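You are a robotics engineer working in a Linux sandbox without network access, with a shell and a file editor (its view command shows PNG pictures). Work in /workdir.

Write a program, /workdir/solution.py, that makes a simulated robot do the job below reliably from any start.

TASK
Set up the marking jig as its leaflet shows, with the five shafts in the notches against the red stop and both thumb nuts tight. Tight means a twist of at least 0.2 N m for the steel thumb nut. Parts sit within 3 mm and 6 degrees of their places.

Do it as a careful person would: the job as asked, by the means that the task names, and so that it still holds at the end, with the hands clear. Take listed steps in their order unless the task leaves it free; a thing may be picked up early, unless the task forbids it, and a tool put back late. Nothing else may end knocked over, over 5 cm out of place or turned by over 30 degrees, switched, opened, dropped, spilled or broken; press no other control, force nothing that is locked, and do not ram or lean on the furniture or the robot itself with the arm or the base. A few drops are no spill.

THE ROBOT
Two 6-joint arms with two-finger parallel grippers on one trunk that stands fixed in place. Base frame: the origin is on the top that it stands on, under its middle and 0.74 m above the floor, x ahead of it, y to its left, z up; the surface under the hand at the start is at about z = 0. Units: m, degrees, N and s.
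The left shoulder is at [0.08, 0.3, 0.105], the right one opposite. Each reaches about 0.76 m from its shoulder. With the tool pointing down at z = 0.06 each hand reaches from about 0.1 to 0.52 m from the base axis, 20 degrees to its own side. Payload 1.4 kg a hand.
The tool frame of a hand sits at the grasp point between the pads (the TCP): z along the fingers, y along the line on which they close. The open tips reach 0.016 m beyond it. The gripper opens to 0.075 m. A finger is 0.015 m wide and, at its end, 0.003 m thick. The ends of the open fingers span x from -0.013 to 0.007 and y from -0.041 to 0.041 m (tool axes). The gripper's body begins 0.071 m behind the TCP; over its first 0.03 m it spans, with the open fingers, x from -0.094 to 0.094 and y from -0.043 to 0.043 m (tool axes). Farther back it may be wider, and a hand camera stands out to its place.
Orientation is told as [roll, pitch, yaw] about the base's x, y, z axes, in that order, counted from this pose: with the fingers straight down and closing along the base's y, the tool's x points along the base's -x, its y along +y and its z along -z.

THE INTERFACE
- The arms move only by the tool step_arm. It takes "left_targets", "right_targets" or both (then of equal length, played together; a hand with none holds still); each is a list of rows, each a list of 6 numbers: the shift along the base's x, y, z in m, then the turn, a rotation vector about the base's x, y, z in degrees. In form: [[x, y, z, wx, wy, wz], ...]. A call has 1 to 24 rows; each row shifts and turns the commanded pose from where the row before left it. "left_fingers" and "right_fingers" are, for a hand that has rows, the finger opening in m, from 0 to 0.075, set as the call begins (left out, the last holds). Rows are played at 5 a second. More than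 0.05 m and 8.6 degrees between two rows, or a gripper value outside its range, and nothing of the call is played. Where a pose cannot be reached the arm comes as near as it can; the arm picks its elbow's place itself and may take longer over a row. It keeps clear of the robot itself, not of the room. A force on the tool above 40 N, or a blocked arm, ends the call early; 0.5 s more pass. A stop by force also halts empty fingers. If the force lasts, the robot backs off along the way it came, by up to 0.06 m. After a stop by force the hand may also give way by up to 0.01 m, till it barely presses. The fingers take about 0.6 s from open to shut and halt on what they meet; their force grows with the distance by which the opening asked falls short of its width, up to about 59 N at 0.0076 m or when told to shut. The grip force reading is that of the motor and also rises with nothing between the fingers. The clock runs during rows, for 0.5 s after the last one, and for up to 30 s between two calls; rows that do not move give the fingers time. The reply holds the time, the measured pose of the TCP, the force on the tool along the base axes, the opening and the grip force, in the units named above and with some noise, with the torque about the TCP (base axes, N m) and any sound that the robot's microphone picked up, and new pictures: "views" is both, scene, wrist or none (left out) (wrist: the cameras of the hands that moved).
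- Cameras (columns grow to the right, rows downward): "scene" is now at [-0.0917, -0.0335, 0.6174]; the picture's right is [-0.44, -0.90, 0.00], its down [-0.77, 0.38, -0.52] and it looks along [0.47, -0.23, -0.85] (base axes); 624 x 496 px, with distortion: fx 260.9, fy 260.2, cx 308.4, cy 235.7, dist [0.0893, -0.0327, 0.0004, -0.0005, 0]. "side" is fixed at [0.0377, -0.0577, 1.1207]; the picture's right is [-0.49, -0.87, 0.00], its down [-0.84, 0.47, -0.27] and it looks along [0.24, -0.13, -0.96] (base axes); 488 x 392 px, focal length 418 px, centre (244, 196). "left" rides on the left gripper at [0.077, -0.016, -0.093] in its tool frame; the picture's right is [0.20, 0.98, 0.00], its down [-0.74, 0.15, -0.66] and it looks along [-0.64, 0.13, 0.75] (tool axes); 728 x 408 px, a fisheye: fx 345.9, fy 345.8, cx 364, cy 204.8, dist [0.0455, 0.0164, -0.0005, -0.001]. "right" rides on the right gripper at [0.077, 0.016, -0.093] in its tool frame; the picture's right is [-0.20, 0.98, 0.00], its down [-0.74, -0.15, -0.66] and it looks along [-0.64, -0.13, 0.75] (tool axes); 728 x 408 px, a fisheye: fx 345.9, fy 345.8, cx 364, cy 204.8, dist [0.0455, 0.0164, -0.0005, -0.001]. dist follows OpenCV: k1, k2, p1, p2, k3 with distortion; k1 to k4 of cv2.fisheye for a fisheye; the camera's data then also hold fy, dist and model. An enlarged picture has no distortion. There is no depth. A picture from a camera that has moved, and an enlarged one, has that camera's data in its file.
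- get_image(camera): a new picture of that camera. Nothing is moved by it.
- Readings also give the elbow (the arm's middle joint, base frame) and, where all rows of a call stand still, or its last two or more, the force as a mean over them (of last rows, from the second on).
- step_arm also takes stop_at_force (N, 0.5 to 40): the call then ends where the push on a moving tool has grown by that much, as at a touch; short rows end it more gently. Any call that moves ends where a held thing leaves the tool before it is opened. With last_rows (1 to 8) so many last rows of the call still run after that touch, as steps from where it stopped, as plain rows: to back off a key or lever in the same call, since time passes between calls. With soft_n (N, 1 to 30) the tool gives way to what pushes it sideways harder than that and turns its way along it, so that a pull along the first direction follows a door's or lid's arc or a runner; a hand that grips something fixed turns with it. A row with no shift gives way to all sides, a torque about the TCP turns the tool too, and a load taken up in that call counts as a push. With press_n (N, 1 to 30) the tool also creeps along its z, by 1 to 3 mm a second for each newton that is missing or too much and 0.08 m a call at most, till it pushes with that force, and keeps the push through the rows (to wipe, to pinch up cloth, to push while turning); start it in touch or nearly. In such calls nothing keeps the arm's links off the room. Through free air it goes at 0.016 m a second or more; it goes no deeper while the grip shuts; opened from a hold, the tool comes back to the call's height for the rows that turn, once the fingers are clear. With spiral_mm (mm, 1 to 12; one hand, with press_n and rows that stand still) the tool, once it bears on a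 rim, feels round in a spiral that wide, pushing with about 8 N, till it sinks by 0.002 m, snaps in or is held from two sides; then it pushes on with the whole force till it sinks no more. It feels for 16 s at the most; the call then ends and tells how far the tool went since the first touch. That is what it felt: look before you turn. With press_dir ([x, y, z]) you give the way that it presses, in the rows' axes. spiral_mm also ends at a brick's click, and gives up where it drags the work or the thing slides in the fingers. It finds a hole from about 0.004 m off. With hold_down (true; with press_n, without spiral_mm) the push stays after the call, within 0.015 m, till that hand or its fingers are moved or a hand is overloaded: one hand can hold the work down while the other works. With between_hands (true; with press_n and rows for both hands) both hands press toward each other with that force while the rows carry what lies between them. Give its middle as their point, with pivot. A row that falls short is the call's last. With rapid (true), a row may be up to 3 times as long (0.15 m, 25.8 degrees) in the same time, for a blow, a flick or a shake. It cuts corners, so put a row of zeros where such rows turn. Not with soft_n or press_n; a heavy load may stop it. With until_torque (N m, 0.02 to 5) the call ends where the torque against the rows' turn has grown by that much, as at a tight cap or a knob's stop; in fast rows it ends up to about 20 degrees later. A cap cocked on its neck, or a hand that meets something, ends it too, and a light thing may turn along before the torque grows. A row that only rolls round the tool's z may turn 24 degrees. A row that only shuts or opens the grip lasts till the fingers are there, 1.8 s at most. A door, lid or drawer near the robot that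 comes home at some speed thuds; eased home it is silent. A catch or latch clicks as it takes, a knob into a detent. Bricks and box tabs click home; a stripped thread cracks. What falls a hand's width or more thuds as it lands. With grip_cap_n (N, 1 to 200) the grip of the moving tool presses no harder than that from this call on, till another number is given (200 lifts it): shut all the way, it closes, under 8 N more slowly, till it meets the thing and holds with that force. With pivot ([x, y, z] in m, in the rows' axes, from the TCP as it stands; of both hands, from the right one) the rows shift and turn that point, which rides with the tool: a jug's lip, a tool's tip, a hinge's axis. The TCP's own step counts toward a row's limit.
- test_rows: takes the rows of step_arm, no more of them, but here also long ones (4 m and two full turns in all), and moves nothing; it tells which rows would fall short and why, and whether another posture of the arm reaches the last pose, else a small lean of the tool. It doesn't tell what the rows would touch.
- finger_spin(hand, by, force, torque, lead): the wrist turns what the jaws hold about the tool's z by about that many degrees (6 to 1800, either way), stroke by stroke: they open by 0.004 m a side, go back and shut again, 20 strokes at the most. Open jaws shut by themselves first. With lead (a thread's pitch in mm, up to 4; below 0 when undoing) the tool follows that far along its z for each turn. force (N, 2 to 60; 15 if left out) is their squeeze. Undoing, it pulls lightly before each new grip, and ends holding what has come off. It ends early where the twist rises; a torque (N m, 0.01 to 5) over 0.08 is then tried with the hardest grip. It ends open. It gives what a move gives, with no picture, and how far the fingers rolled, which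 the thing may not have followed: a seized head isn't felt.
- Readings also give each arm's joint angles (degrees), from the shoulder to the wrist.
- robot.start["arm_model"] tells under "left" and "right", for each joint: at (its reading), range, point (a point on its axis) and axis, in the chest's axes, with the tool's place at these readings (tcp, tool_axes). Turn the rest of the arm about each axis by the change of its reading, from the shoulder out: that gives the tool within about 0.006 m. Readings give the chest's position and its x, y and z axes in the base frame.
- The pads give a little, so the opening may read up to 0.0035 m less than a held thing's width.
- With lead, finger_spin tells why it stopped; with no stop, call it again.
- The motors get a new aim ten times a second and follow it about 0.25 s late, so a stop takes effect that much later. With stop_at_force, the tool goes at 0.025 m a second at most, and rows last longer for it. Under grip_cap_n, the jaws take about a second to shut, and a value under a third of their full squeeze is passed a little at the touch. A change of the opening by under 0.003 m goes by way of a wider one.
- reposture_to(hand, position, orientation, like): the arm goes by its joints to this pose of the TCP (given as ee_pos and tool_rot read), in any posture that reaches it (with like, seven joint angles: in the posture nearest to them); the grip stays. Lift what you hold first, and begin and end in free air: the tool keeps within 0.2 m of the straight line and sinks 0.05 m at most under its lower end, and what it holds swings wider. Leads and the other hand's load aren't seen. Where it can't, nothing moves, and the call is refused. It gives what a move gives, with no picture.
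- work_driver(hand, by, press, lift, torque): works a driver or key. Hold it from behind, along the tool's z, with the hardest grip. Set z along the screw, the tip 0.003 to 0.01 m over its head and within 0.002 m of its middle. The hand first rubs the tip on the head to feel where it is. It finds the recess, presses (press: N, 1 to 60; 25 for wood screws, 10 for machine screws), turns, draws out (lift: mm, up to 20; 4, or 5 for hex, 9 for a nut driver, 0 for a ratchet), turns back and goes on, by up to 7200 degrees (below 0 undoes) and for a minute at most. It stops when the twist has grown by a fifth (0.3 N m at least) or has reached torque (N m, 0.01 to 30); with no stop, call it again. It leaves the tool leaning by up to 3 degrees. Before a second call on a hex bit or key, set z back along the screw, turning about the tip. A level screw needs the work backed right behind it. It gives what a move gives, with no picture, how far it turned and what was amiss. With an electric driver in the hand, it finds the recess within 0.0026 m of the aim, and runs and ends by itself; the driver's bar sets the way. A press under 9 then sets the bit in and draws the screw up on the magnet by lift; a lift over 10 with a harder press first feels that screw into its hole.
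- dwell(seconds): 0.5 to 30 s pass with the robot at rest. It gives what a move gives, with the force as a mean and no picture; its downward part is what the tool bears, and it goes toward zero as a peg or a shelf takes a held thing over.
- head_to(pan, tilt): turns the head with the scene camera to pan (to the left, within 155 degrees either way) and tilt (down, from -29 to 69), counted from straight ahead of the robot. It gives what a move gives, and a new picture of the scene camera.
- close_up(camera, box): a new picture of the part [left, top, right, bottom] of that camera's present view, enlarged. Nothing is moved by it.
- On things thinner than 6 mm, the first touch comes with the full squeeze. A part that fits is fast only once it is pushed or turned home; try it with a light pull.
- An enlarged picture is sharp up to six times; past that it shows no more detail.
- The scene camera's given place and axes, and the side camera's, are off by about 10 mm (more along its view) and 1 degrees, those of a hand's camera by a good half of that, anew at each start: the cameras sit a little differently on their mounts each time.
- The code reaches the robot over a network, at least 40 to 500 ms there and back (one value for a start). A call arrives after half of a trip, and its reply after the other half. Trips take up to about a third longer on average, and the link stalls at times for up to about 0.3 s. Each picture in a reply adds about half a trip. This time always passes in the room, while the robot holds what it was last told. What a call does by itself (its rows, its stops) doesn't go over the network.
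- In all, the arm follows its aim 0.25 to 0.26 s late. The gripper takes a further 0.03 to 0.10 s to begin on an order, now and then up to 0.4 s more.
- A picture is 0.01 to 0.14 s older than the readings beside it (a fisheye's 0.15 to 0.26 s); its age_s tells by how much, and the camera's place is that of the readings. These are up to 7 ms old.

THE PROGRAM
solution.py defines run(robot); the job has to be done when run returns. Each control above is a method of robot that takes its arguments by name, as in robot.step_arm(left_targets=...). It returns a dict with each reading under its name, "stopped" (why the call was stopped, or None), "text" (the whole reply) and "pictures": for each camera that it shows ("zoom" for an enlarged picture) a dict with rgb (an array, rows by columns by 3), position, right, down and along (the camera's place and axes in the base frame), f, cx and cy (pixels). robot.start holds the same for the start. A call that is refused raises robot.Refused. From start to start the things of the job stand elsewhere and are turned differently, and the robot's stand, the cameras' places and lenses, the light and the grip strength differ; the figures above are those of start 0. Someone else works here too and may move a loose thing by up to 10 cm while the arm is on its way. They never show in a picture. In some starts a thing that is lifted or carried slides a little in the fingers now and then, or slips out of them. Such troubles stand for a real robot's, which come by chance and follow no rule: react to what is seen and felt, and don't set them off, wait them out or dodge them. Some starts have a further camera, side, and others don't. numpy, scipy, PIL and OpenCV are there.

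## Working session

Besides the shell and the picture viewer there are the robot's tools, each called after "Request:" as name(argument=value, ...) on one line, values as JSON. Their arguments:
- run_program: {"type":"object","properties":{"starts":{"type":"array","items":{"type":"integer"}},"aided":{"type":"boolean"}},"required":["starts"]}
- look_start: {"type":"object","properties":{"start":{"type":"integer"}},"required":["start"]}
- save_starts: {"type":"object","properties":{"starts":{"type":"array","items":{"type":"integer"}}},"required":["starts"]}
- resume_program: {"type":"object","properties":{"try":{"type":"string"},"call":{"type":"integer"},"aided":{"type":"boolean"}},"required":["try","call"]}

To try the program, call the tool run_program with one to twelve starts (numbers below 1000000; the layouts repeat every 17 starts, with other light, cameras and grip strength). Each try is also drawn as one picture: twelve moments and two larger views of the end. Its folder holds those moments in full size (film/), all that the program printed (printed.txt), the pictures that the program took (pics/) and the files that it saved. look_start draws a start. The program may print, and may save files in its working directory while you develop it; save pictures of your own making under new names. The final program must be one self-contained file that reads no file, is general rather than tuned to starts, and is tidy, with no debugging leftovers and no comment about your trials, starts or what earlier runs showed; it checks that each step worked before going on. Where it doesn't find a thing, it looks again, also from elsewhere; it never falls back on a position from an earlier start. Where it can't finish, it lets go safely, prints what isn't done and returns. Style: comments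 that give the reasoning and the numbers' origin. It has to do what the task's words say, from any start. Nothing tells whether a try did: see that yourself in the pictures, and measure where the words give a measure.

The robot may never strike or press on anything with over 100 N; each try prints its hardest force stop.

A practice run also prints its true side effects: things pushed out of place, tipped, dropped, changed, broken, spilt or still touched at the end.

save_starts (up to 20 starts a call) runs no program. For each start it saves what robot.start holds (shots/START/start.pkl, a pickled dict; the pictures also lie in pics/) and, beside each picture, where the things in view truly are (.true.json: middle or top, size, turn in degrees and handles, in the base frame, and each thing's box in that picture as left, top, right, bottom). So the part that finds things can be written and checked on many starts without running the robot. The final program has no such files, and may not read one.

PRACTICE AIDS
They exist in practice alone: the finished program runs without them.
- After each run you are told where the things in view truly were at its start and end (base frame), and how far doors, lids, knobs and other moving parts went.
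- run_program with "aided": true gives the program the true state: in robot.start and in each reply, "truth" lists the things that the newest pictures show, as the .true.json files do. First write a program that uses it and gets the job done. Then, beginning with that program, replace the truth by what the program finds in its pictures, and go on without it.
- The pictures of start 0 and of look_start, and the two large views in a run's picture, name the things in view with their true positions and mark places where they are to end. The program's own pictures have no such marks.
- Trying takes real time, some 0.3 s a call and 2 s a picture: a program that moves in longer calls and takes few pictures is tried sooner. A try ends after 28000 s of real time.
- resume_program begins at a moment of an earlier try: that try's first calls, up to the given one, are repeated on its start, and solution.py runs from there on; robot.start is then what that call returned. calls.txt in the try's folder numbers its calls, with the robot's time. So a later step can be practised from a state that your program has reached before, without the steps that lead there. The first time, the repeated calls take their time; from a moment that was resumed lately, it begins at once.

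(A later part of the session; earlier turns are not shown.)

```bash
cd /workdir; for s in 3 9; do echo == $s; n=$(grep -m1 TROUBLE runs/015_start$s/log.txt | sed 's/\[\([0-9]*\) .*/\1/'); grep "LEG\|TROUBLE" runs/015_start$s/log.txt | head -8| cut -c1-130; grep "look tool" runs/015_start$s/log.txt | grep held | awk -v n=$n '{k=substr($1,2)+0; if(k<=n)print}' | sed 's/ x\[[^]]*\]//; s/ [0-9]*s\] *look tool\[[^]]*\]//' | tail -9; grep "see dowel\*" runs/015_start$s/log.txt | awk '{printf "%s%s ",$1,$5}'; echo; done
```

```text
== 3
[20 12s] LEG dowel left cost0.0 last=True from[399 344 21] tilt1 to[370 97 21] tilt0 grip[-0 1 18] cpu90
[73 103s] TROUBLE the dowel does not go home
[94 130s] LEG dowel left cost0.1 last=True from[456 344 20] tilt0 to[369 97 22] tilt0 grip[-1 1 18] cpu109
[120 190s] TROUBLE no hand can get at a dowel
[132 198s] TROUBLE no hand can get at a dowel
[143 212s] TROUBLE no hand can get at a dowel
[154 228s] TROUBLE no hand can get at a dowel
[165 241s] TROUBLE no hand can get at a dowel
[45 held[0.1 -0.7 12.8] z[0.04 -0.00 -1.00] dowel@plate[-44.9 51.7 36.5] z[0.009 0.009 1.000] TRUE[-44.0 54.0 32.0] tilt2
[50 held[0.0 -0.7 13.0] z[0.03 -0.00 -1.00] dowel@plate[-45.3 51.0 25.9] z[0.001 -0.000 1.000] TRUE[-45.0 53.0 22.0] tilt2
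[52 held[-0.1 -0.7 13.2] z[0.03 -0.00 -1.00] dowel@plate[-45.3 50.9 25.6] z[-0.005 -0.009 1.000] TRUE[-45.0 53.0 22.0] tilt1
[56 held[-0.1 -0.7 13.3] z[0.03 -0.00 -1.00] dowel@plate[-43.9 51.8 37.4] z[-0.003 0.000 1.000] TRUE[-43.0 54.0 34.0] tilt1
[57 held[-0.1 -0.7 13.3] z[0.03 -0.00 -1.00] dowel@plate[-43.9 51.8 37.4] z[-0.003 0.000 1.000] TRUE[-43.0 54.0 34.0] tilt1
[63 held[-0.1 -0.6 13.3] z[0.03 -0.00 -1.00] dowel@plate[-45.2 51.0 25.5] z[0.006 -0.001 1.000] TRUE[-45.0 53.0 22.0] tilt1
[65 held[-0.2 -0.6 13.4] z[0.02 -0.00 -1.00] dowel@plate[-45.3 50.9 25.3] z[-0.000 -0.009 1.000] TRUE[-45.0 53.0 22.0] tilt1
[69 held[-0.5 -0.6 13.7] z[0.03 -0.00 -1.00] dowel@plate[-44.7 51.1 35.2] z[-0.001 -0.011 1.000] TRUE[-44.0 53.0 32.0] tilt1
[71 held[-0.4 -0.6 13.6] z[0.03 -0.00 -1.00] dowel@plate[-42.4 53.1 40.9] z[-0.007 -0.009 1.000] TRUE[-42.0 55.0 38.0] tilt1
[30s0.65 [32s0.73 [34s0.75 [44s0.71 [45s0.65 [50s0.61 [52s0.62 [56s0.60 [57s0.62 [63s0.59 [65s0.63 [69s0.68 [71s0.51 [106s0.60 [108s0.76 [110s0.72 [117s0.00 
== 9
[20 15s] LEG dowel left cost0.0 last=True from[431 418 20] tilt0 to[231 96 22] tilt0 grip[-0 1 18] cpu91
[71 159s] TROUBLE the dowel does not go home
[91 185s] LEG dowel left cost0.0 last=True from[376 408 21] tilt0 to[229 97 22] tilt0 grip[-0 1 18] cpu108
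[136 315s] TROUBLE the dowel is not in its seat
[148 324s] LEG dowel right cost3.3 last=True from[265 50 38] tilt45 to[229 97 22] tilt45 grip[-8 -0 -21] cpu122
[156 362s] TROUBLE the fingers are 0 mm apart on the dowel
[171 375s] LEG rail right cost0.0 last=False from[338 15 11] tilt1 to[250 -170 11] tilt0 grip[-1 -0 7] cpu133
[191 429s] TROUBLE no hand can get at a dowel
[32 held[3.8 -0.9 17.1] z[-0.31 0.02 -0.95] dowel@plate[-362.1 253.9 43.7] z[-0.084 0.308 0.948] TRUE[-365.0 254.0 43.0] tilt0
[34 held[-0.6 -0.4 13.8] z[-0.22 0.01 -0.98] dowel@plate[-42.7 48.6 87.2] z[-0.093 -0.083 0.992] TRUE[-43.0 49.0 83.0] tilt20
[36 held[-0.6 -0.3 13.8] z[-0.21 0.02 -0.98] dowel@plate[-45.5 53.7 36.1] z[-0.002 0.002 1.000] TRUE[-47.0 53.0 33.0] tilt12
[44 held[-0.7 -0.2 13.8] z[-0.21 0.02 -0.98] dowel@plate[-47.2 55.1 36.9] z[-0.017 0.003 1.000] TRUE[-48.0 55.0 33.0] tilt13
[46 held[-0.7 -0.1 13.8] z[-0.21 0.02 -0.98] dowel@plate[-47.9 56.8 36.7] z[0.007 -0.007 1.000] TRUE[-49.0 56.0 33.0] tilt12
[58 held[-0.7 -0.1 13.9] z[-0.21 0.03 -0.98] dowel@plate[-42.6 54.5 38.1] z[0.012 0.007 1.000] TRUE[-44.0 54.0 35.0] tilt11
[60 held[-0.1 -0.1 16.7] z[-0.39 0.03 -0.92] dowel@plate[-44.1 53.1 33.2] z[0.155 0.108 0.982] TRUE[-45.0 53.0 33.0] tilt12
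[69 held[-0.1 -0.1 16.7] z[-0.39 0.03 -0.92] dowel@plate[-44.2 52.9 39.7] z[-0.011 -0.016 1.000] TRUE[-45.0 52.0 39.0] tilt24
[70 held[-0.3 -0.1 17.3] z[-0.40 0.03 -0.91] dowel@plate[-43.8 53.1 39.2] z[0.006 -0.005 1.000] TRUE[-45.0 52.0 39.0] tilt24
[32s0.61 [34s0.67 [36s0.55 [44s0.48 [46s0.54 [58s0.59 [60s0.82 [69s0.44 [70s0.46 [101s0.63 [103s0.27 [105s0.35 [114s0.43 [116s0.36 [125s0.56 [127s0.26 [133s0.45 
```

```bash
cd /workdir && ls && wc -l src/*.py && cat solution.py && cat lib.py devrun.py
```

```text
__pycache__
all_src.py
crops.py
dat.py
data
dev.py
devrun.py
e0.pkl
ea.pkl
eb.pkl
ed.py
ex.pkl
f1.pkl
f2.pkl
fing.pkl
fing.py
fing2.py
kin.py
lg.sh
lib.py
montage.py
nuts.pkl
o1.txt
o2.txt
old
ortho1.py
parshapes.py
pics
q.py
rp.py
runs
s1.txt
s2.txt
shots
show.py
sol_main.py
solution.py
src
start0
t1.py
t10.py
t11.py
t12.py
t13.py
t14.py
t15.py
t16.py
t17.py
t18.py
t19.py
t2.py
t20.py
t21.py
t22.py
t23.py
t24.py
t25.py
t26.py
t27.py
t28.py
t29.py
t3.py
t30.py
t31.py
t4.py
t5.py
t6.py
t7.py
t8.py
t9.py
v
    93 src/a_geom.py
   149 src/b_shape.py
   104 src/c_shapes.py
   125 src/d_belief.py
   287 src/e_view.py
    54 src/f_arm.py
   224 src/g_rig.py
   376 src/h_bench.py
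   212 src/i_plan.py
    90 src/j_move.py
   456 src/k_job.py
  2170 total
import sys; sys.path.insert(0,'/workdir')
from devrun import *
Job.ATTEMPTS=7
def run(robot): main(robot)
import glob
def source(upto='z'):
    return ''.join(open(f).read() for f in sorted(glob.glob('/workdir/src/*.py')) if f.split('/')[-1][0]<=upto)
_s=source()
try:
    if open('/workdir/all_src.py').read()!=_s: open('/workdir/all_src.py','w').write(_s)
except OSError: pass
exec(compile(_s,'/workdir/all_src.py','exec'))
np.set_printoptions(suppress=True,linewidth=200,precision=2)
U=np.array([1e3]*3+[180/np.pi]*3)
def read_pose(r,h): return pose(r[h+'_ee_pos'],Rotation.from_euler('xyz',r[h+'_tool_rot'],degrees=True).as_matrix())@DOWN
def draw(view,bodies,others=(),scale=1,im=None):
    im=view.rgb[:,:,::-1].copy(); im=(255*(im/255.)**0.75).astype('u1')
    im=cv2.resize(im,None,fx=scale,fy=scale,interpolation=cv2.INTER_CUBIC)
    for b in bodies:
        _,px,n,_=view.samples(b.shape,b.T,[o for o in [*bodies,*others] if o is not b])
        if not len(px): continue
        o,w=view.match(px,n,2)
        for p,oo,ww in zip(px,o,w):
            q=(p+0.5)*scale-0.5
            cv2.circle(im,(int(round(q[0]*8)),int(round(q[1]*8))),6,(0,255,0) if abs(oo)<1.2 and ww>.4 else (0,0,255),-1,cv2.LINE_AA,3)
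    return im
KIND={'jig plate':'plate','locating dowel':'dowel','brass sleeve':'sleeve','notched rail':'rail','red stop':'stop','clamp bar':'bar','steel shaft':'shaft','steel thumb nut':'nut','peg board':'board'}
def truth_body(t):
    k=KIND[t['name']]; c=np.array(t['centre'],float); R=turn(Z*t['yaw']*DEG)
    if k in('plate','board'): c[2]=0
    else: c[2]=np.mean(t['foot_top_z']) if not t['tilt'] else c[2]
    if k=='shaft': R=R@turn(X*-90*DEG)
    if k=='nut' and t['tilt']==180: R=turn(X*np.pi)
    return Body(k,pose(c,R))
import sys,os,time,pickle,traceback
sys.path.insert(0,'/workdir')
import lib
from lib import *
LOG=open('log.txt','w',buffering=1)
G={'n':0,'pic':0,'clock':0,'job':None,'view':None,'truth':None,'drawn':[]}
def log(*a): print(f"[{G['n']} {G['clock']:.0f}s]",*a,file=LOG)
def fmt(v,p=1): return '['+' '.join(f'{x:.{p}f}' for x in np.ravel(v))+']'
class Spy:
    def __init__(s,robot): s._r=robot; s.start=robot.start; s.Refused=robot.Refused
    def __getattr__(s,name):
        f=getattr(s._r,name)
        def g(**k):
            flush(); r=f(**k); G['n']+=1; G['clock']=r.get('clock',G['clock']) or G['clock']
            if r.get('truth'): G['truth']=r['truth']
            if name!='close_up':
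                hs=[h for h in('left','right') if h+'_targets' in k or k.get('hand')==h]
                t=name+' '+' '.join(f"{a}={b}" for a,b in k.items() if not a.endswith('targets'))
                for h in hs:
                    if h+'_targets' in k:
                        R=np.array(k[h+'_targets']); t+=f" {h[0]}{len(R)}{fmt(R.sum(0)*[1e3,1e3,1e3,1,1,1])}"
                    t+=f" ->{fmt(np.array(r[h+'_ee_pos'])*1e3)}{fmt(r[h+'_tool_rot'])} F{fmt(r[h+'_ft_force'],0)} M{fmt(r[h+'_ft_torque'],2)} w{r[h+'_grip_width']*1e3:.1f}"
                if r.get('stopped'): t+=' STOPPED '+str(r['stopped'])
                extra=[l for l in r.get('text','').split('\n') if l.strip() and not l.startswith(('left','right','clock','chest','head pan'))]
                log('  .',t,' | '.join(extra)[:400])
            return r
        return g
def wrap(cls,name,before=None,after=None):
    f=getattr(cls,name)
    def g(self,*a,**k):
        if before: before(self,*a,**k)
        r=f(self,*a,**k)
        if after: after(r,self,*a,**k)
        return r
    setattr(cls,name,g)
_sight=Bench.sight
def sight(self,view,body,*a,**k):
    T=body.T; L=inverse(view.carrier.T)@T; d=np.sqrt(np.diag(self.belief.between(body,view.carrier)))*U
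    seen=_sight(self,view,body,*a,**k); G['view']=view; G['drawn'].append((body,Body(body.kind,seen.T),view.carrier.T@L@inverse(T)))
    G['drawn'][-1][1].T=view.carrier.T@L@inverse(T)@seen.T
    if type(view) is View or seen.support<.6: log(f"    see {body.kind}{'*' if isinstance(body.parent,Hand) else ''} s{seen.support:.2f} n{seen.count} z{seen.surprise:.1f} off{fmt(twist_to(T,seen.T)*U)} sd{fmt(d)}>{fmt(np.sqrt(np.diag(seen.doubt))*U)}")
    return seen
Bench.sight=sight
_view=Hand.view
def flush():
    v=G['view']; job=G['job']
    if v is not None and type(v) is View and job:
        bodies={b:(b if b in job.bench.things else s) for b,s,_ in G['drawn']}
        im=draw(v,list(bodies.values()),job.bench.but(*bodies)); cv2.imwrite(f"k{G['n']:04d}.jpg",im,[1,88])
        hand=v.carrier; t=f"  look tool{fmt(hand.T[:3,3]*1e3)}"
        if hand.held: t+=f" held{fmt(hand.held.local[:3,3]*1e3)} z{fmt(hand.held.local[:3,2],2)}"
        log(t+truth_text(job,hand.held or G['drawn'][-1][0]))
    G['view']=None; G['drawn']=[]
def truth_text(job,part):
    if part is None or not job.bench.all('plate'): return ''
    job.plate=job.bench.plate
    rel=inverse(job.plate.T)@part.T; t=f" {part.kind}@plate{fmt(rel[:3,3]*1e3)} x{fmt(rel[:3,0],3)} z{fmt(rel[:3,2],3)}"
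    tr=G['truth'] or []; P=[x for x in tr if x['name']=='jig plate']; C=[x for x in tr if KIND.get(x['name'])==part.kind]
    if P: G['plate']=P[0]
    if C and 'plate' in G:
        c=min(C,key=lambda x:np.linalg.norm(np.array(x['centre'])-part.at)); Tp=truth_body(G['plate']).T
        if Tp[:3,0]@job.plate.T[:3,0]<0: Tp=Tp@turned(2,np.pi)
        t+=f" TRUE{fmt(apply(inverse(Tp),np.array(c['centre']))*1e3)} tilt{c['tilt']}"
    return t
def save(job,tag):
    r=job.rig.robot; job.rig.robot=None
    class P(pickle.Pickler):
        def persistent_id(s,o):
            if isinstance(o,Shape): return [k for k,v in SHAPES.items() if v is o][0]
    with open(f"state{G['n']}.pkl",'wb') as f: P(f).dump(job)
    job.rig.robot=r; log('SAVED',tag)
def load(path,robot):
    class Q(pickle.Unpickler):
        def persistent_load(s,k): return SHAPES[k]
    job=Q(open(path,'rb')).load(); job.rig.robot=robot; G['job']=job; G['n']=int(path.split('state')[-1][:-4]); return job
def tiltof(T): return round(np.degrees(np.arccos(np.clip(-T[2,2],-1,1))))
def on_leg(job,leg,*a):
    save(job,'leg'); log(f"LEG {leg.part.kind} {leg.hand.name} cost{leg.cost:.1f} last={leg.topple is None} from{fmt(leg.part.at*1e3,0)} tilt{tiltof(leg.part.T@leg.grip)} to{fmt(leg.goal[:3,3]*1e3,0)} tilt{tiltof(leg.goal@leg.grip)} grip{fmt(leg.grip[:3,3]*1e3,0)} cpu{time.process_time():.0f}")
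wrap(Job,'carry_out',on_leg)
wrap(Job,'tighten',lambda job,*a:save(job,'tighten'))
wrap(Job,'recover',lambda job,*a:save(job,'recover'))
wrap(Job,'wring',None,lambda r,*a:log(f'WRING {r:.2f}'))
wrap(Job,'sits',None,lambda r,job,part,seat:log(f'SITS {r} {misfit(part,job.bench.plate.T@seat.T)*1e3:.1f}') if misfit(part,job.bench.plate.T@seat.T)<.01 else 0)
for n in ('pick','insert','lay','set_down','let_go','survey','seek','unload','recover','tighten','start_nut','confirm'):
    if hasattr(Job,n): wrap(Job,n,(lambda n:lambda *a,**k:log(n.upper()))(n))
def on_chart(r,b,view):
    rgb=view.rgb; view.rgb=rgb.clip(0,255).astype('u1'); im=draw(view,b.things,b.but(*b.things)); view.rgb=rgb
    cv2.imwrite(f"s{G['n']:04d}.jpg",im,[1,85]); log('THINGS',' '.join(f"{t.kind}{fmt(t.at*1e3,0)}" for t in b.things))
wrap(Bench,'chart',None,on_chart)
wrap(Hand,'calibrate',None,lambda r,h:log('CAL',h.name,r,fmt(twist_to(h.nominal,h.mount)*U)))
def dbg(what,*a):
    if what=='orient': log(f"    orient share{a[0]} fit{a[1]:.2f} s{a[2].support:.2f} n{a[2].count} z{a[2].surprise:.1f} off{fmt(a[3]*U)} {','.join(t.kind[:2] for t in a[4])}")
    elif what=='identify': log('    identify',' '.join(f'{m:.2f}@{np.degrees(np.arccos(T[2,2].clip(-1,1))):.0f}' for m,T,_ in sorted(a[0],key=lambda x:-x[0])[:7]))
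    elif what=='found':
        if G.get('lastkind')!=a[0]: G['k']=0
        G['lastkind']=a[0]; G['k']+=1
        if G['k']<=KINDS[a[0]].count+1: log(f"    cand {a[0]} {a[1]:.2f} s{a[2].support:.2f} {fmt(a[2].T[:3,3]*1e3,0)} z{fmt(a[2].T[:3,2],2)}")
lib.DEBUG=dbg
_init=Trouble.__init__
def tinit(s,*a): log('TROUBLE',*a); Exception.__init__(s,*a)
Trouble.__init__=tinit

def main(robot,state=None):
    job=load(state,Spy(robot)) if state else Job(Spy(robot)); G['job']=job
    try:
        job.work(); job.pilot.fold(*job.rig.hands); flush()
        save(job,'end'); print('undone',[s.kind for s in job.undone()])
    except Exception:
        log(traceback.format_exc()); print(traceback.format_exc()[-600:])
```

```bash
cd /workdir && cat src/k_job.py | head -420
```

```text
# ---------------------------------------------------------------------------
# The job.
# ---------------------------------------------------------------------------

def ends(kind, T):
    """The corners of a part at T; of a rod, which may turn about its axis, the two ends of that."""
    return apply(T, SHAPES[kind].hull * ([0, 0, 1] if kind in RODS else 1))


def nearest(part, T):
    """Of all poses in which part would be the same as at T, the one nearest to its own."""
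    return max(T @ holds(part.kind)[2], key=lambda same: np.sum(same[:3, :3] * part.T[:3, :3]))


def misfit(part, T):
    """How far the part's ends are from where they are at T."""
    return np.linalg.norm(ends(part.kind, part.T) - ends(part.kind, nearest(part, T)), axis=1).max()


DOWNWARD = [0, 0, -1]


class Job:
    ATTEMPTS = 14    # for one seat; passing a part on or turning it over takes up to four

    def __init__(self, robot):
        self.rig = Rig(robot)
        self.belief, self.bench = self.rig.belief, Bench(self.rig)
        self.pilot = Pilot(self.bench)
        self.tight = set()    # the seats of the nuts that have borne the twist
        self.upset = True     # whether the bench may not be as it is believed to be

    # -- looking --

    def survey(self, pan=0, kinds=KINDS):
        self.pilot.fold(*self.rig.hands)
        view = self.rig.head.overview(pan)
        self.bench.survey(view, kinds)
        if pan == 0:
            self.bench.chart(view)

    def seek(self, kind):
        """Looks for a missing thing with the head turned aside, and then from above with the hands' cameras."""
        known = len(self.bench.all(kind))
        for pan in (-35, 35):
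            self.survey(pan, ("plate", kind))
            if len(self.bench.all(kind)) > known:
                return
        for hand, swivel, reach in itertools.product(self.rig.hands, range(-70, 71, 35), (0.2, 0.36)):
            tool = pose(hand.arm.base) @ turned(2, swivel * DEG) @ pose((reach, 0, 0.12)) @ DOWN
            if self.bench.terrain().room(apply(tool, hand_points(40)), 25).min() > 25 * MM:
                self.pilot.travel(hand, tool, 0, WIDE)
                picture = hand.picture()
                self.bench.orient(View(picture, hand, hand.mount), None)
                self.bench.discover(Overview([picture], hand, hand.mount @ inverse(camera_pose(picture))), kind)
                if len(self.bench.all(kind)) > known:
                    return
        raise Trouble(f"no {kind} is in sight")

    def look(self, hand, target=None, identify=False):
        """A picture by the hand's camera. It tells where the hand is, and how the held part lies in it."""
        view = hand.view()
        if hand.held:
            self.feel(hand, hand.held)
            if identify and hand.held.kind == "nut":
                self.bench.identify(view, hand.held)
            self.belief.loosen(hand.held, spread((0.3, 0.05, 0.5), (0.2, 1, 0.2)))
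            slip = spread((3.5, 0.3, 4), (1, 8, 1), hand.T[:3, :3])    # in the plane of the pads
            self.bench.sight(view, hand.held, 0.45, slip)
        if not self.bench.orient(view, target):
            raise Trouble("the things under the hand are not as they were")
        return view

    def shows(self, view, thing, drift, jump):
        """Whether view shows the thing, give or take its usual drift or a rare jump."""
        self.belief.rehang(thing, thing.parent, drift)
        return self.bench.sight(view, thing, 0.45, jump).support >= 0.45

    def look_at_jig(self, hand):
        plate = self.bench.plate
        view = self.look(hand, plate)
        if not self.shows(view, plate, spread(0.3, 0.1), spread((6, 6, 0.5), (0.2, 0.2, 3))):
            raise Trouble("the plate is not where it was")
        return view

    def look_at(self, hand, part, identify=False):
        view = self.look(hand, part)
        if identify and part.kind == "nut":
            self.bench.identify(view, part)
        if not self.shows(view, part, spread((1.2, 1.2, 0.3), (0.4, 0.4, 1)), spread((8, 8, 1.5), (4, 4, 10))):
            self.bench.disbelieve(part)
            raise Trouble(f"the {part.kind} is not where it was")

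    @staticmethod
    def feel(hand, part):
        """The pads give by up to 3.5 mm."""
        if not -4.5 < hand.width / MM - GRIPS[part.kind].width < 2.5:
            raise Trouble(f"the fingers are {hand.width / MM:.0f} mm apart on the {part.kind}")

    # -- taking and setting down --

    def approach(self, hand, part, grip):
        """Brings the open hand to 25 mm over its grip. False if the looks on the way call for another grip."""
        planned = part.T @ grip
        self.pilot.travel(hand, planned, 0.08, GRIPS[part.kind].opening)
        self.look_at(hand, part, identify=True)
        if np.linalg.norm(twist_to(planned, part.T @ grip)[3:]) > 15 * DEG:
            return False
        hand.play(hand.rows([raised(hand, part.T @ grip, 25 * MM)]) + [STILL])
        self.look_at(hand, part)
        return Planner(self.bench, part).fits(hand, part.T @ grip)

    def grasp(self, hand, part, tool):
        hand.settle(tool, 1.5 * MM)
        hand.grip(0)
        try:
            self.feel(hand, part)
        except Trouble:
            self.withdraw(hand, hand.width + 2 * GAP * MM)
            raise

    @staticmethod
    def withdraw(hand, opening):
        hand.grip(opening)
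        hand.forget(1, 1.5 * hand.SLACK)
        hand.play(hand.rows(plumb(hand, hand.T, 0, 35 * MM)[1:], 0.6) + [STILL])

    def fast(self, hand):
        """Whether a light pull leaves the held part where it is; else the hand ends some 10 mm higher.

        The arm pulls with about 0.4 N for each mm that it is sent on, and the long parts weigh 4 N.
        """
        start, pull = hand.T[2, 3], (20 if hand.held.kind in RODS else 30) * MM
        self.lower(hand, -pull)
        if hand.T[2, 3] - start > 3.5 * MM:
            return False
        self.lower(hand, pull - 4 * MM)
        return True

    def lift(self, hand):
        """Lifts the held part by 25 mm, unless it is fast where it is."""
        part, goal = hand.held, shifted(hand.T, 25 * MM * Z)
        if self.fast(hand):
            self.let_go(hand)
            for seat in SEATS:
                if seat.kind == part.kind == "nut" and misfit(part, self.bench.plate.T @ seat.T) < 12 * MM:
                    self.put_on_stud(part, seat)
            raise Trouble(f"the {part.kind} does not come away")
        hand.settle(goal, 4 * MM)

    def pick(self, hand, part, grip):
        hand.settle(shifted(part.T @ grip, 25 * MM * Z), 3 * MM)
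        self.grasp(hand, part, part.T @ grip)
        self.belief.rehang(part, hand, spread((0.3, 1.2, 0.3), (1.5, 1, 1), hand.T[:3, :3]))
        hand.held = part
        self.lift(hand)
        hand.forget(1, 1.5 * hand.SLACK)
        self.look(hand, identify=True)

    def let_go(self, hand):
        part, hand.held = hand.held, None
        self.belief.rehang(part, None, spread(0.7, 1))
        self.withdraw(hand, max(GRIPS[part.kind].opening, hand.width + GAP * MM))

    def set_down(self, leg):
        hand, part = leg.hand, leg.part
        self.pilot.travel(hand, leg.goal @ inverse(part.local), 0.05)
        self.look(hand)
        hand.settle(shifted(leg.goal, 8 * MM * Z) @ inverse(part.local), MM)
        self.lower(hand, 10 * MM)
        self.let_go(hand)
        part.T = leg.topple @ nearest(part, leg.goal)
        self.look_at(hand, part, identify=True)

    # -- fitting --

    def hover(self, hand, local):
        """Brings the held part to this pose in the plate's frame.

        Friction leaves it about 1 mm off, by chance, so it takes tries.
        """
        part = hand.held
        for tolerance in (None, 2, None, 0.8, 0.8, 1, 1, 1.3, 1.3, 1.6):
            goal = self.bench.plate.T @ local
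            off = (ends(part.kind, part.T) - ends(part.kind, goal)) * [1, 1, 0.4]
            if tolerance is None:
                self.look_at_jig(hand)
            elif np.linalg.norm(off, axis=1).max() > tolerance * MM:
                hand.slide(goal @ inverse(part.local))

    @staticmethod
    def lower(hand, depth):
        hand.slide(shifted(hand.T, -depth * Z), 0.25)

    @staticmethod
    def press(hand, force, **options):
        hand.play([STILL] * 4, press_n=force, press_dir=DOWNWARD, **options)

    def bring(self, hand, local, rise):
        """Carries the held part to rise over a pose in the plate's frame."""
        part, plate = hand.held, self.bench.plate
        self.pilot.travel(hand, plate.T @ local @ inverse(part.local), rise + 0.035)
        self.hover(hand, shifted(local, rise * Z))
        if not Planner(self.bench, part).fits(hand, plate.T @ local @ inverse(part.local)):
            raise Trouble(f"the {part.kind} has shifted too far in the fingers")

    def insert(self, hand, local, travel):
        """Sets the held part into its holes or onto its pins."""
        part, plate = hand.held, self.bench.plate

        def height():
            return (inverse(plate.T) @ part.T)[2, 3] - local[2, 3]

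        self.bring(hand, local, travel + 4 * MM)
        for _ in range(3):
            self.lower(hand, min(height() + 2 * MM, 13 * MM))
            for options in ({"force": 6}, {"force": 10, "spiral_mm": 4}):
                if height() > travel - 4 * MM:
                    self.press(hand, **options)
            if height() < travel - 4 * MM:
                if height() > 2 * MM:
                    self.lower(hand, height())
                for force in (5, 14):
                    self.press(hand, force)
                    hand.forget(1, 2 * hand.SLACK)    # the push bends the arm
                    self.look_at_jig(hand)
                    if height() < 2.5 * MM:
                        return
            hand.settle(shifted(hand.T, (travel + 8 * MM - height()) * Z), 3 * MM)
            self.hover(hand, shifted(local, (travel + 4 * MM) * Z))
        raise Trouble(f"the {part.kind} does not go home")

    def lay(self, hand, local):
        """Lays the held shaft into its notches. It meets the stop just before, since friction in
        the notches would hold it against the soft arm."""
        toward = self.bench.plate.T[:3, 1]
        self.bring(hand, shifted(local, -3 * MM * Y), 6 * MM)
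        hand.slide(shifted(hand.T, 7 * MM * toward - 3 * MM * Z), 0.15)
        hand.slide(shifted(hand.T, MM * toward - 6 * MM * Z), 0.15)

    def sits(self, part, seat):
        """Takes the part as fitted if it is seen well within the task's 3 mm of its seat."""
        plate = self.bench.plate
        if part.kind != "nut" and misfit(part, plate.T @ seat.T) < (1.5 if part.kind == "shaft" else 2.5) * MM:
            self.belief.rehang(part, plate, spread(0.1, 0.1))
            part.seat = seat
        return bool(part.seat)

    def confirm(self, hand, part, seat):
        """Looks at a part that was let go in its seat. There it can only be a little off, or too high."""
        plate = self.bench.plate
        part.parent, part.T = plate, nearest(part, plate.T @ seat.T)
        self.belief.enrol(part, spread(0.1, 0.1))
        drift = spread((0.5, 2 if part.kind == "shaft" else 0.5, 2), 0.7, plate.T[:3, :3])
        if not self.shows(self.look(hand, part), part, drift, spread(3, 4)):
            self.bench.remove(part)
            raise Trouble(f"the {part.kind} is not in its seat")
        self.sits(part, seat)

    # -- the thumb nuts --

    def swing(self, hand, seat, angle, **options):
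        """Turns the tool about the seat's stud; below 0 is clockwise."""
        stud = self.bench.plate.T @ seat.T
        count = int(abs(angle) / (6.5 * DEG)) + 1
        tools = stud @ turned(2, np.linspace(0, angle, count + 1)[1:]) @ inverse(stud) @ hand.T
        return hand.play(hand.rows([hand.aim(T) for T in tools]) + [STILL], **options)

    def start_nut(self, hand, local, seat):
        """Sets the held nut on the tip of its stud and turns it a little, till the thread holds it."""
        nut, rise = hand.held, (seat.travel + 4) * MM
        self.bring(hand, local, rise)
        for options in ({}, {}, {"spiral_mm": 3}, {}, {"spiral_mm": 4}):
            self.lower(hand, 7 * MM)
            self.press(hand, 3, **options)
            self.swing(hand, seat, -30 * DEG, press_n=3, press_dir=DOWNWARD)
            if self.fast(hand):
                self.let_go(hand)
                self.put_on_stud(nut, seat)
                return
            self.lower(hand, -8 * MM)
            self.swing(hand, seat, 30 * DEG)
            self.hover(hand, shifted(local, rise * Z))
        raise Trouble("the nut does not catch its thread")

    def put_on_stud(self, nut, seat):
        nut.seat, nut.parent, nut.local = seat, self.bench.plate, shifted(seat.T, seat.travel * MM * Z)
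        self.belief.enrol(nut, spread((0.1, 0.1, 1), 0.1))

    def wring(self, hand, seat, angle):
        """Turns the nut on in small steps, and returns the twist that it is read to bear.

        Up to 0.15 N m of that is the joints' friction, so 0.5 leaves room over the task's 0.2.
        """
        twists = [0]
        while np.mean(twists[-2:]) < 0.5 and 6 * DEG * len(twists) <= angle:
            twists.append(self.swing(hand, seat, -6 * DEG)[hand.name + "_ft_torque"][2])
        return np.mean(twists[-2:])

    def tighten(self, nut, seat):
        """Runs the nut down stroke by stroke. The strokes go round the stud, so the hand may lean."""
        hand, grip, angle = Planner(self.bench, nut).stroke(nut.T)

        def height():
            """Over its seat, by a new look."""
            if not self.shows(self.look_at_jig(hand), nut, spread((0.02, 0.02, 1), 0.02), spread((0.3, 0.3, 3), 0.3)):
                raise Trouble("the nut is not seen on its stud")
            return nut.local[2, 3] - seat.T[2, 3]

        self.attempted += [(hand, nut.T @ grip)]
        self.pilot.travel(hand, nut.T @ grip, 0.06, GRIPS["nut"].opening)
        height()
        hand.settle(shifted(nut.T @ grip, 25 * MM * Z), 3 * MM)
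        left, snug = height(), nut.local[2, 3] - seat.T[2, 3] < 0.5 * MM
        for done in np.arange(0, 9 * 360 * DEG, angle):    # the thread is six turns long
            self.grasp(hand, nut, nut.T @ grip)
            start, twist = hand.T, 0
            if snug:
                twist = self.wring(hand, seat, angle)
                snug = twist > 0.25
            else:
                snug = bool(self.swing(hand, seat, -angle, until_torque=0.3)["stopped"])
            hand.grip(GRIPS["nut"].opening)
            if twist >= 0.5 and left < 2.5 * MM:
                self.tight.add(seat)
                break
            self.swing(hand, seat, np.linalg.norm(twist_to(hand.T, start)[3:]))
            left = height()
            if done > 3 * 360 * DEG and left > (seat.travel - 1) * MM:
                nut.seat = None    # it never caught, and is to be set on anew
                break
            if twist >= 0.5 and left >= 2.5 * MM:
                raise Trouble("the nut binds before it is down")
        self.withdraw(hand, GRIPS["nut"].opening)

    # -- the order of things --

    def plan(self, seat):
        """The next leg: of a part for this seat, or of one that is in the way."""
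        bench, home = self.bench, self.bench.plate.T @ seat.T
        if not any(part.kind == seat.kind for part in bench.loose):
            self.seek(seat.kind)
        wanted = [part for part in bench.loose if part.kind == seat.kind]
        strays = [part for part in bench.loose if bench.on_plate(part)]
        there = [part for part in wanted if misfit(part, home) < 10 * MM]
        waiting = [part for part in strays if part in wanted and any(
            other.kind == part.kind and misfit(part, bench.plate.T @ other.T) < 10 * MM for other in SEATS)]
        fallen = [part for part in strays if part not in waiting]
        neighbours = [other for other in bench.loose if any(
            other is not part and part.shape.distance(apply(inverse(part.T) @ other.T, other.shape.skin(4 * MM))).min()
            < 30 * MM for part in wanted)]
        for parts, goal in (([part for part in fallen if part not in wanted], None), (there, seat),
                            ([part for part in fallen if part in wanted], seat),
                            ([part for part in wanted if part not in waiting], seat),
                            ([other for part in wanted for other in bench.burdens(part)], None),
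                            (neighbours, None)):
            planners = [Planner(bench, part) for part in parts if not bench.burdens(part)]
            legs = [planner.direct(goal) for planner in planners if goal]
            if all(leg.cost > 4 for leg in legs):
                legs += [planner.roundabout(goal) for planner in planners]
            if any(leg.cost < np.inf for leg in legs):
                return min(legs, key=lambda leg: leg.cost)
        raise Trouble(f"no hand can get at a {seat.kind}")

    def carry_out(self, leg, seat):
        hand, part = leg.hand, leg.part
        local = inverse(self.bench.plate.T) @ leg.goal
        self.attempted += [(hand, part.T @ leg.grip)]
        if not self.approach(hand, part, leg.grip) or part.kind == seat.kind and self.sits(part, seat):
            return
        self.pick(hand, part, leg.grip)
        self.attempted += [(hand, leg.goal @ leg.grip)]
        if leg.topple is not None:
            self.set_down(leg)
        elif part.kind == "nut":
            self.start_nut(hand, local, seat)
        else:
            if part.kind == "shaft":
                self.lay(hand, local)
            else:
                self.insert(hand, local, seat.travel * MM)
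            self.let_go(hand)
            self.confirm(hand, part, seat)

    def unload(self, hand):
        """Puts down whatever the hand still holds, however that has come to lie in the fingers."""
        part = hand.held
        hand.grip(0)
        if hand.width < 2 * MM:
            hand.held = None
            self.bench.remove(part)
            return
        self.lift(hand)
        leg = Planner(self.bench, part).aside(hand)
        self.pilot.travel(hand, leg.goal @ leg.grip, 0.04)
        if not self.bench.orient(hand.view(), None):
            raise Trouble("the free place is not as it was")
        hand.play([STILL] * 24, press_n=2, press_dir=DOWNWARD)
        self.let_go(hand)
        self.bench.remove(part)

    def recover(self):
        """Frees the hands and looks at everything anew."""
        for hand in self.rig.hands:
            try:
                if hand.held:
                    self.unload(hand)
            except Trouble:
                if hand.held:
                    self.survey()
                    self.unload(hand)
        self.pilot.fold(*self.rig.hands)
        for hand in self.rig.hands:
            if hand.mount is hand.nominal and not hand.calibrate():
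                self.pilot.travel(hand, hand.tool(DRAWN_IN), 0)
                if not hand.calibrate():
                    raise Trouble(f"the {hand.name} camera does not see its fingers")
        self.survey()
```

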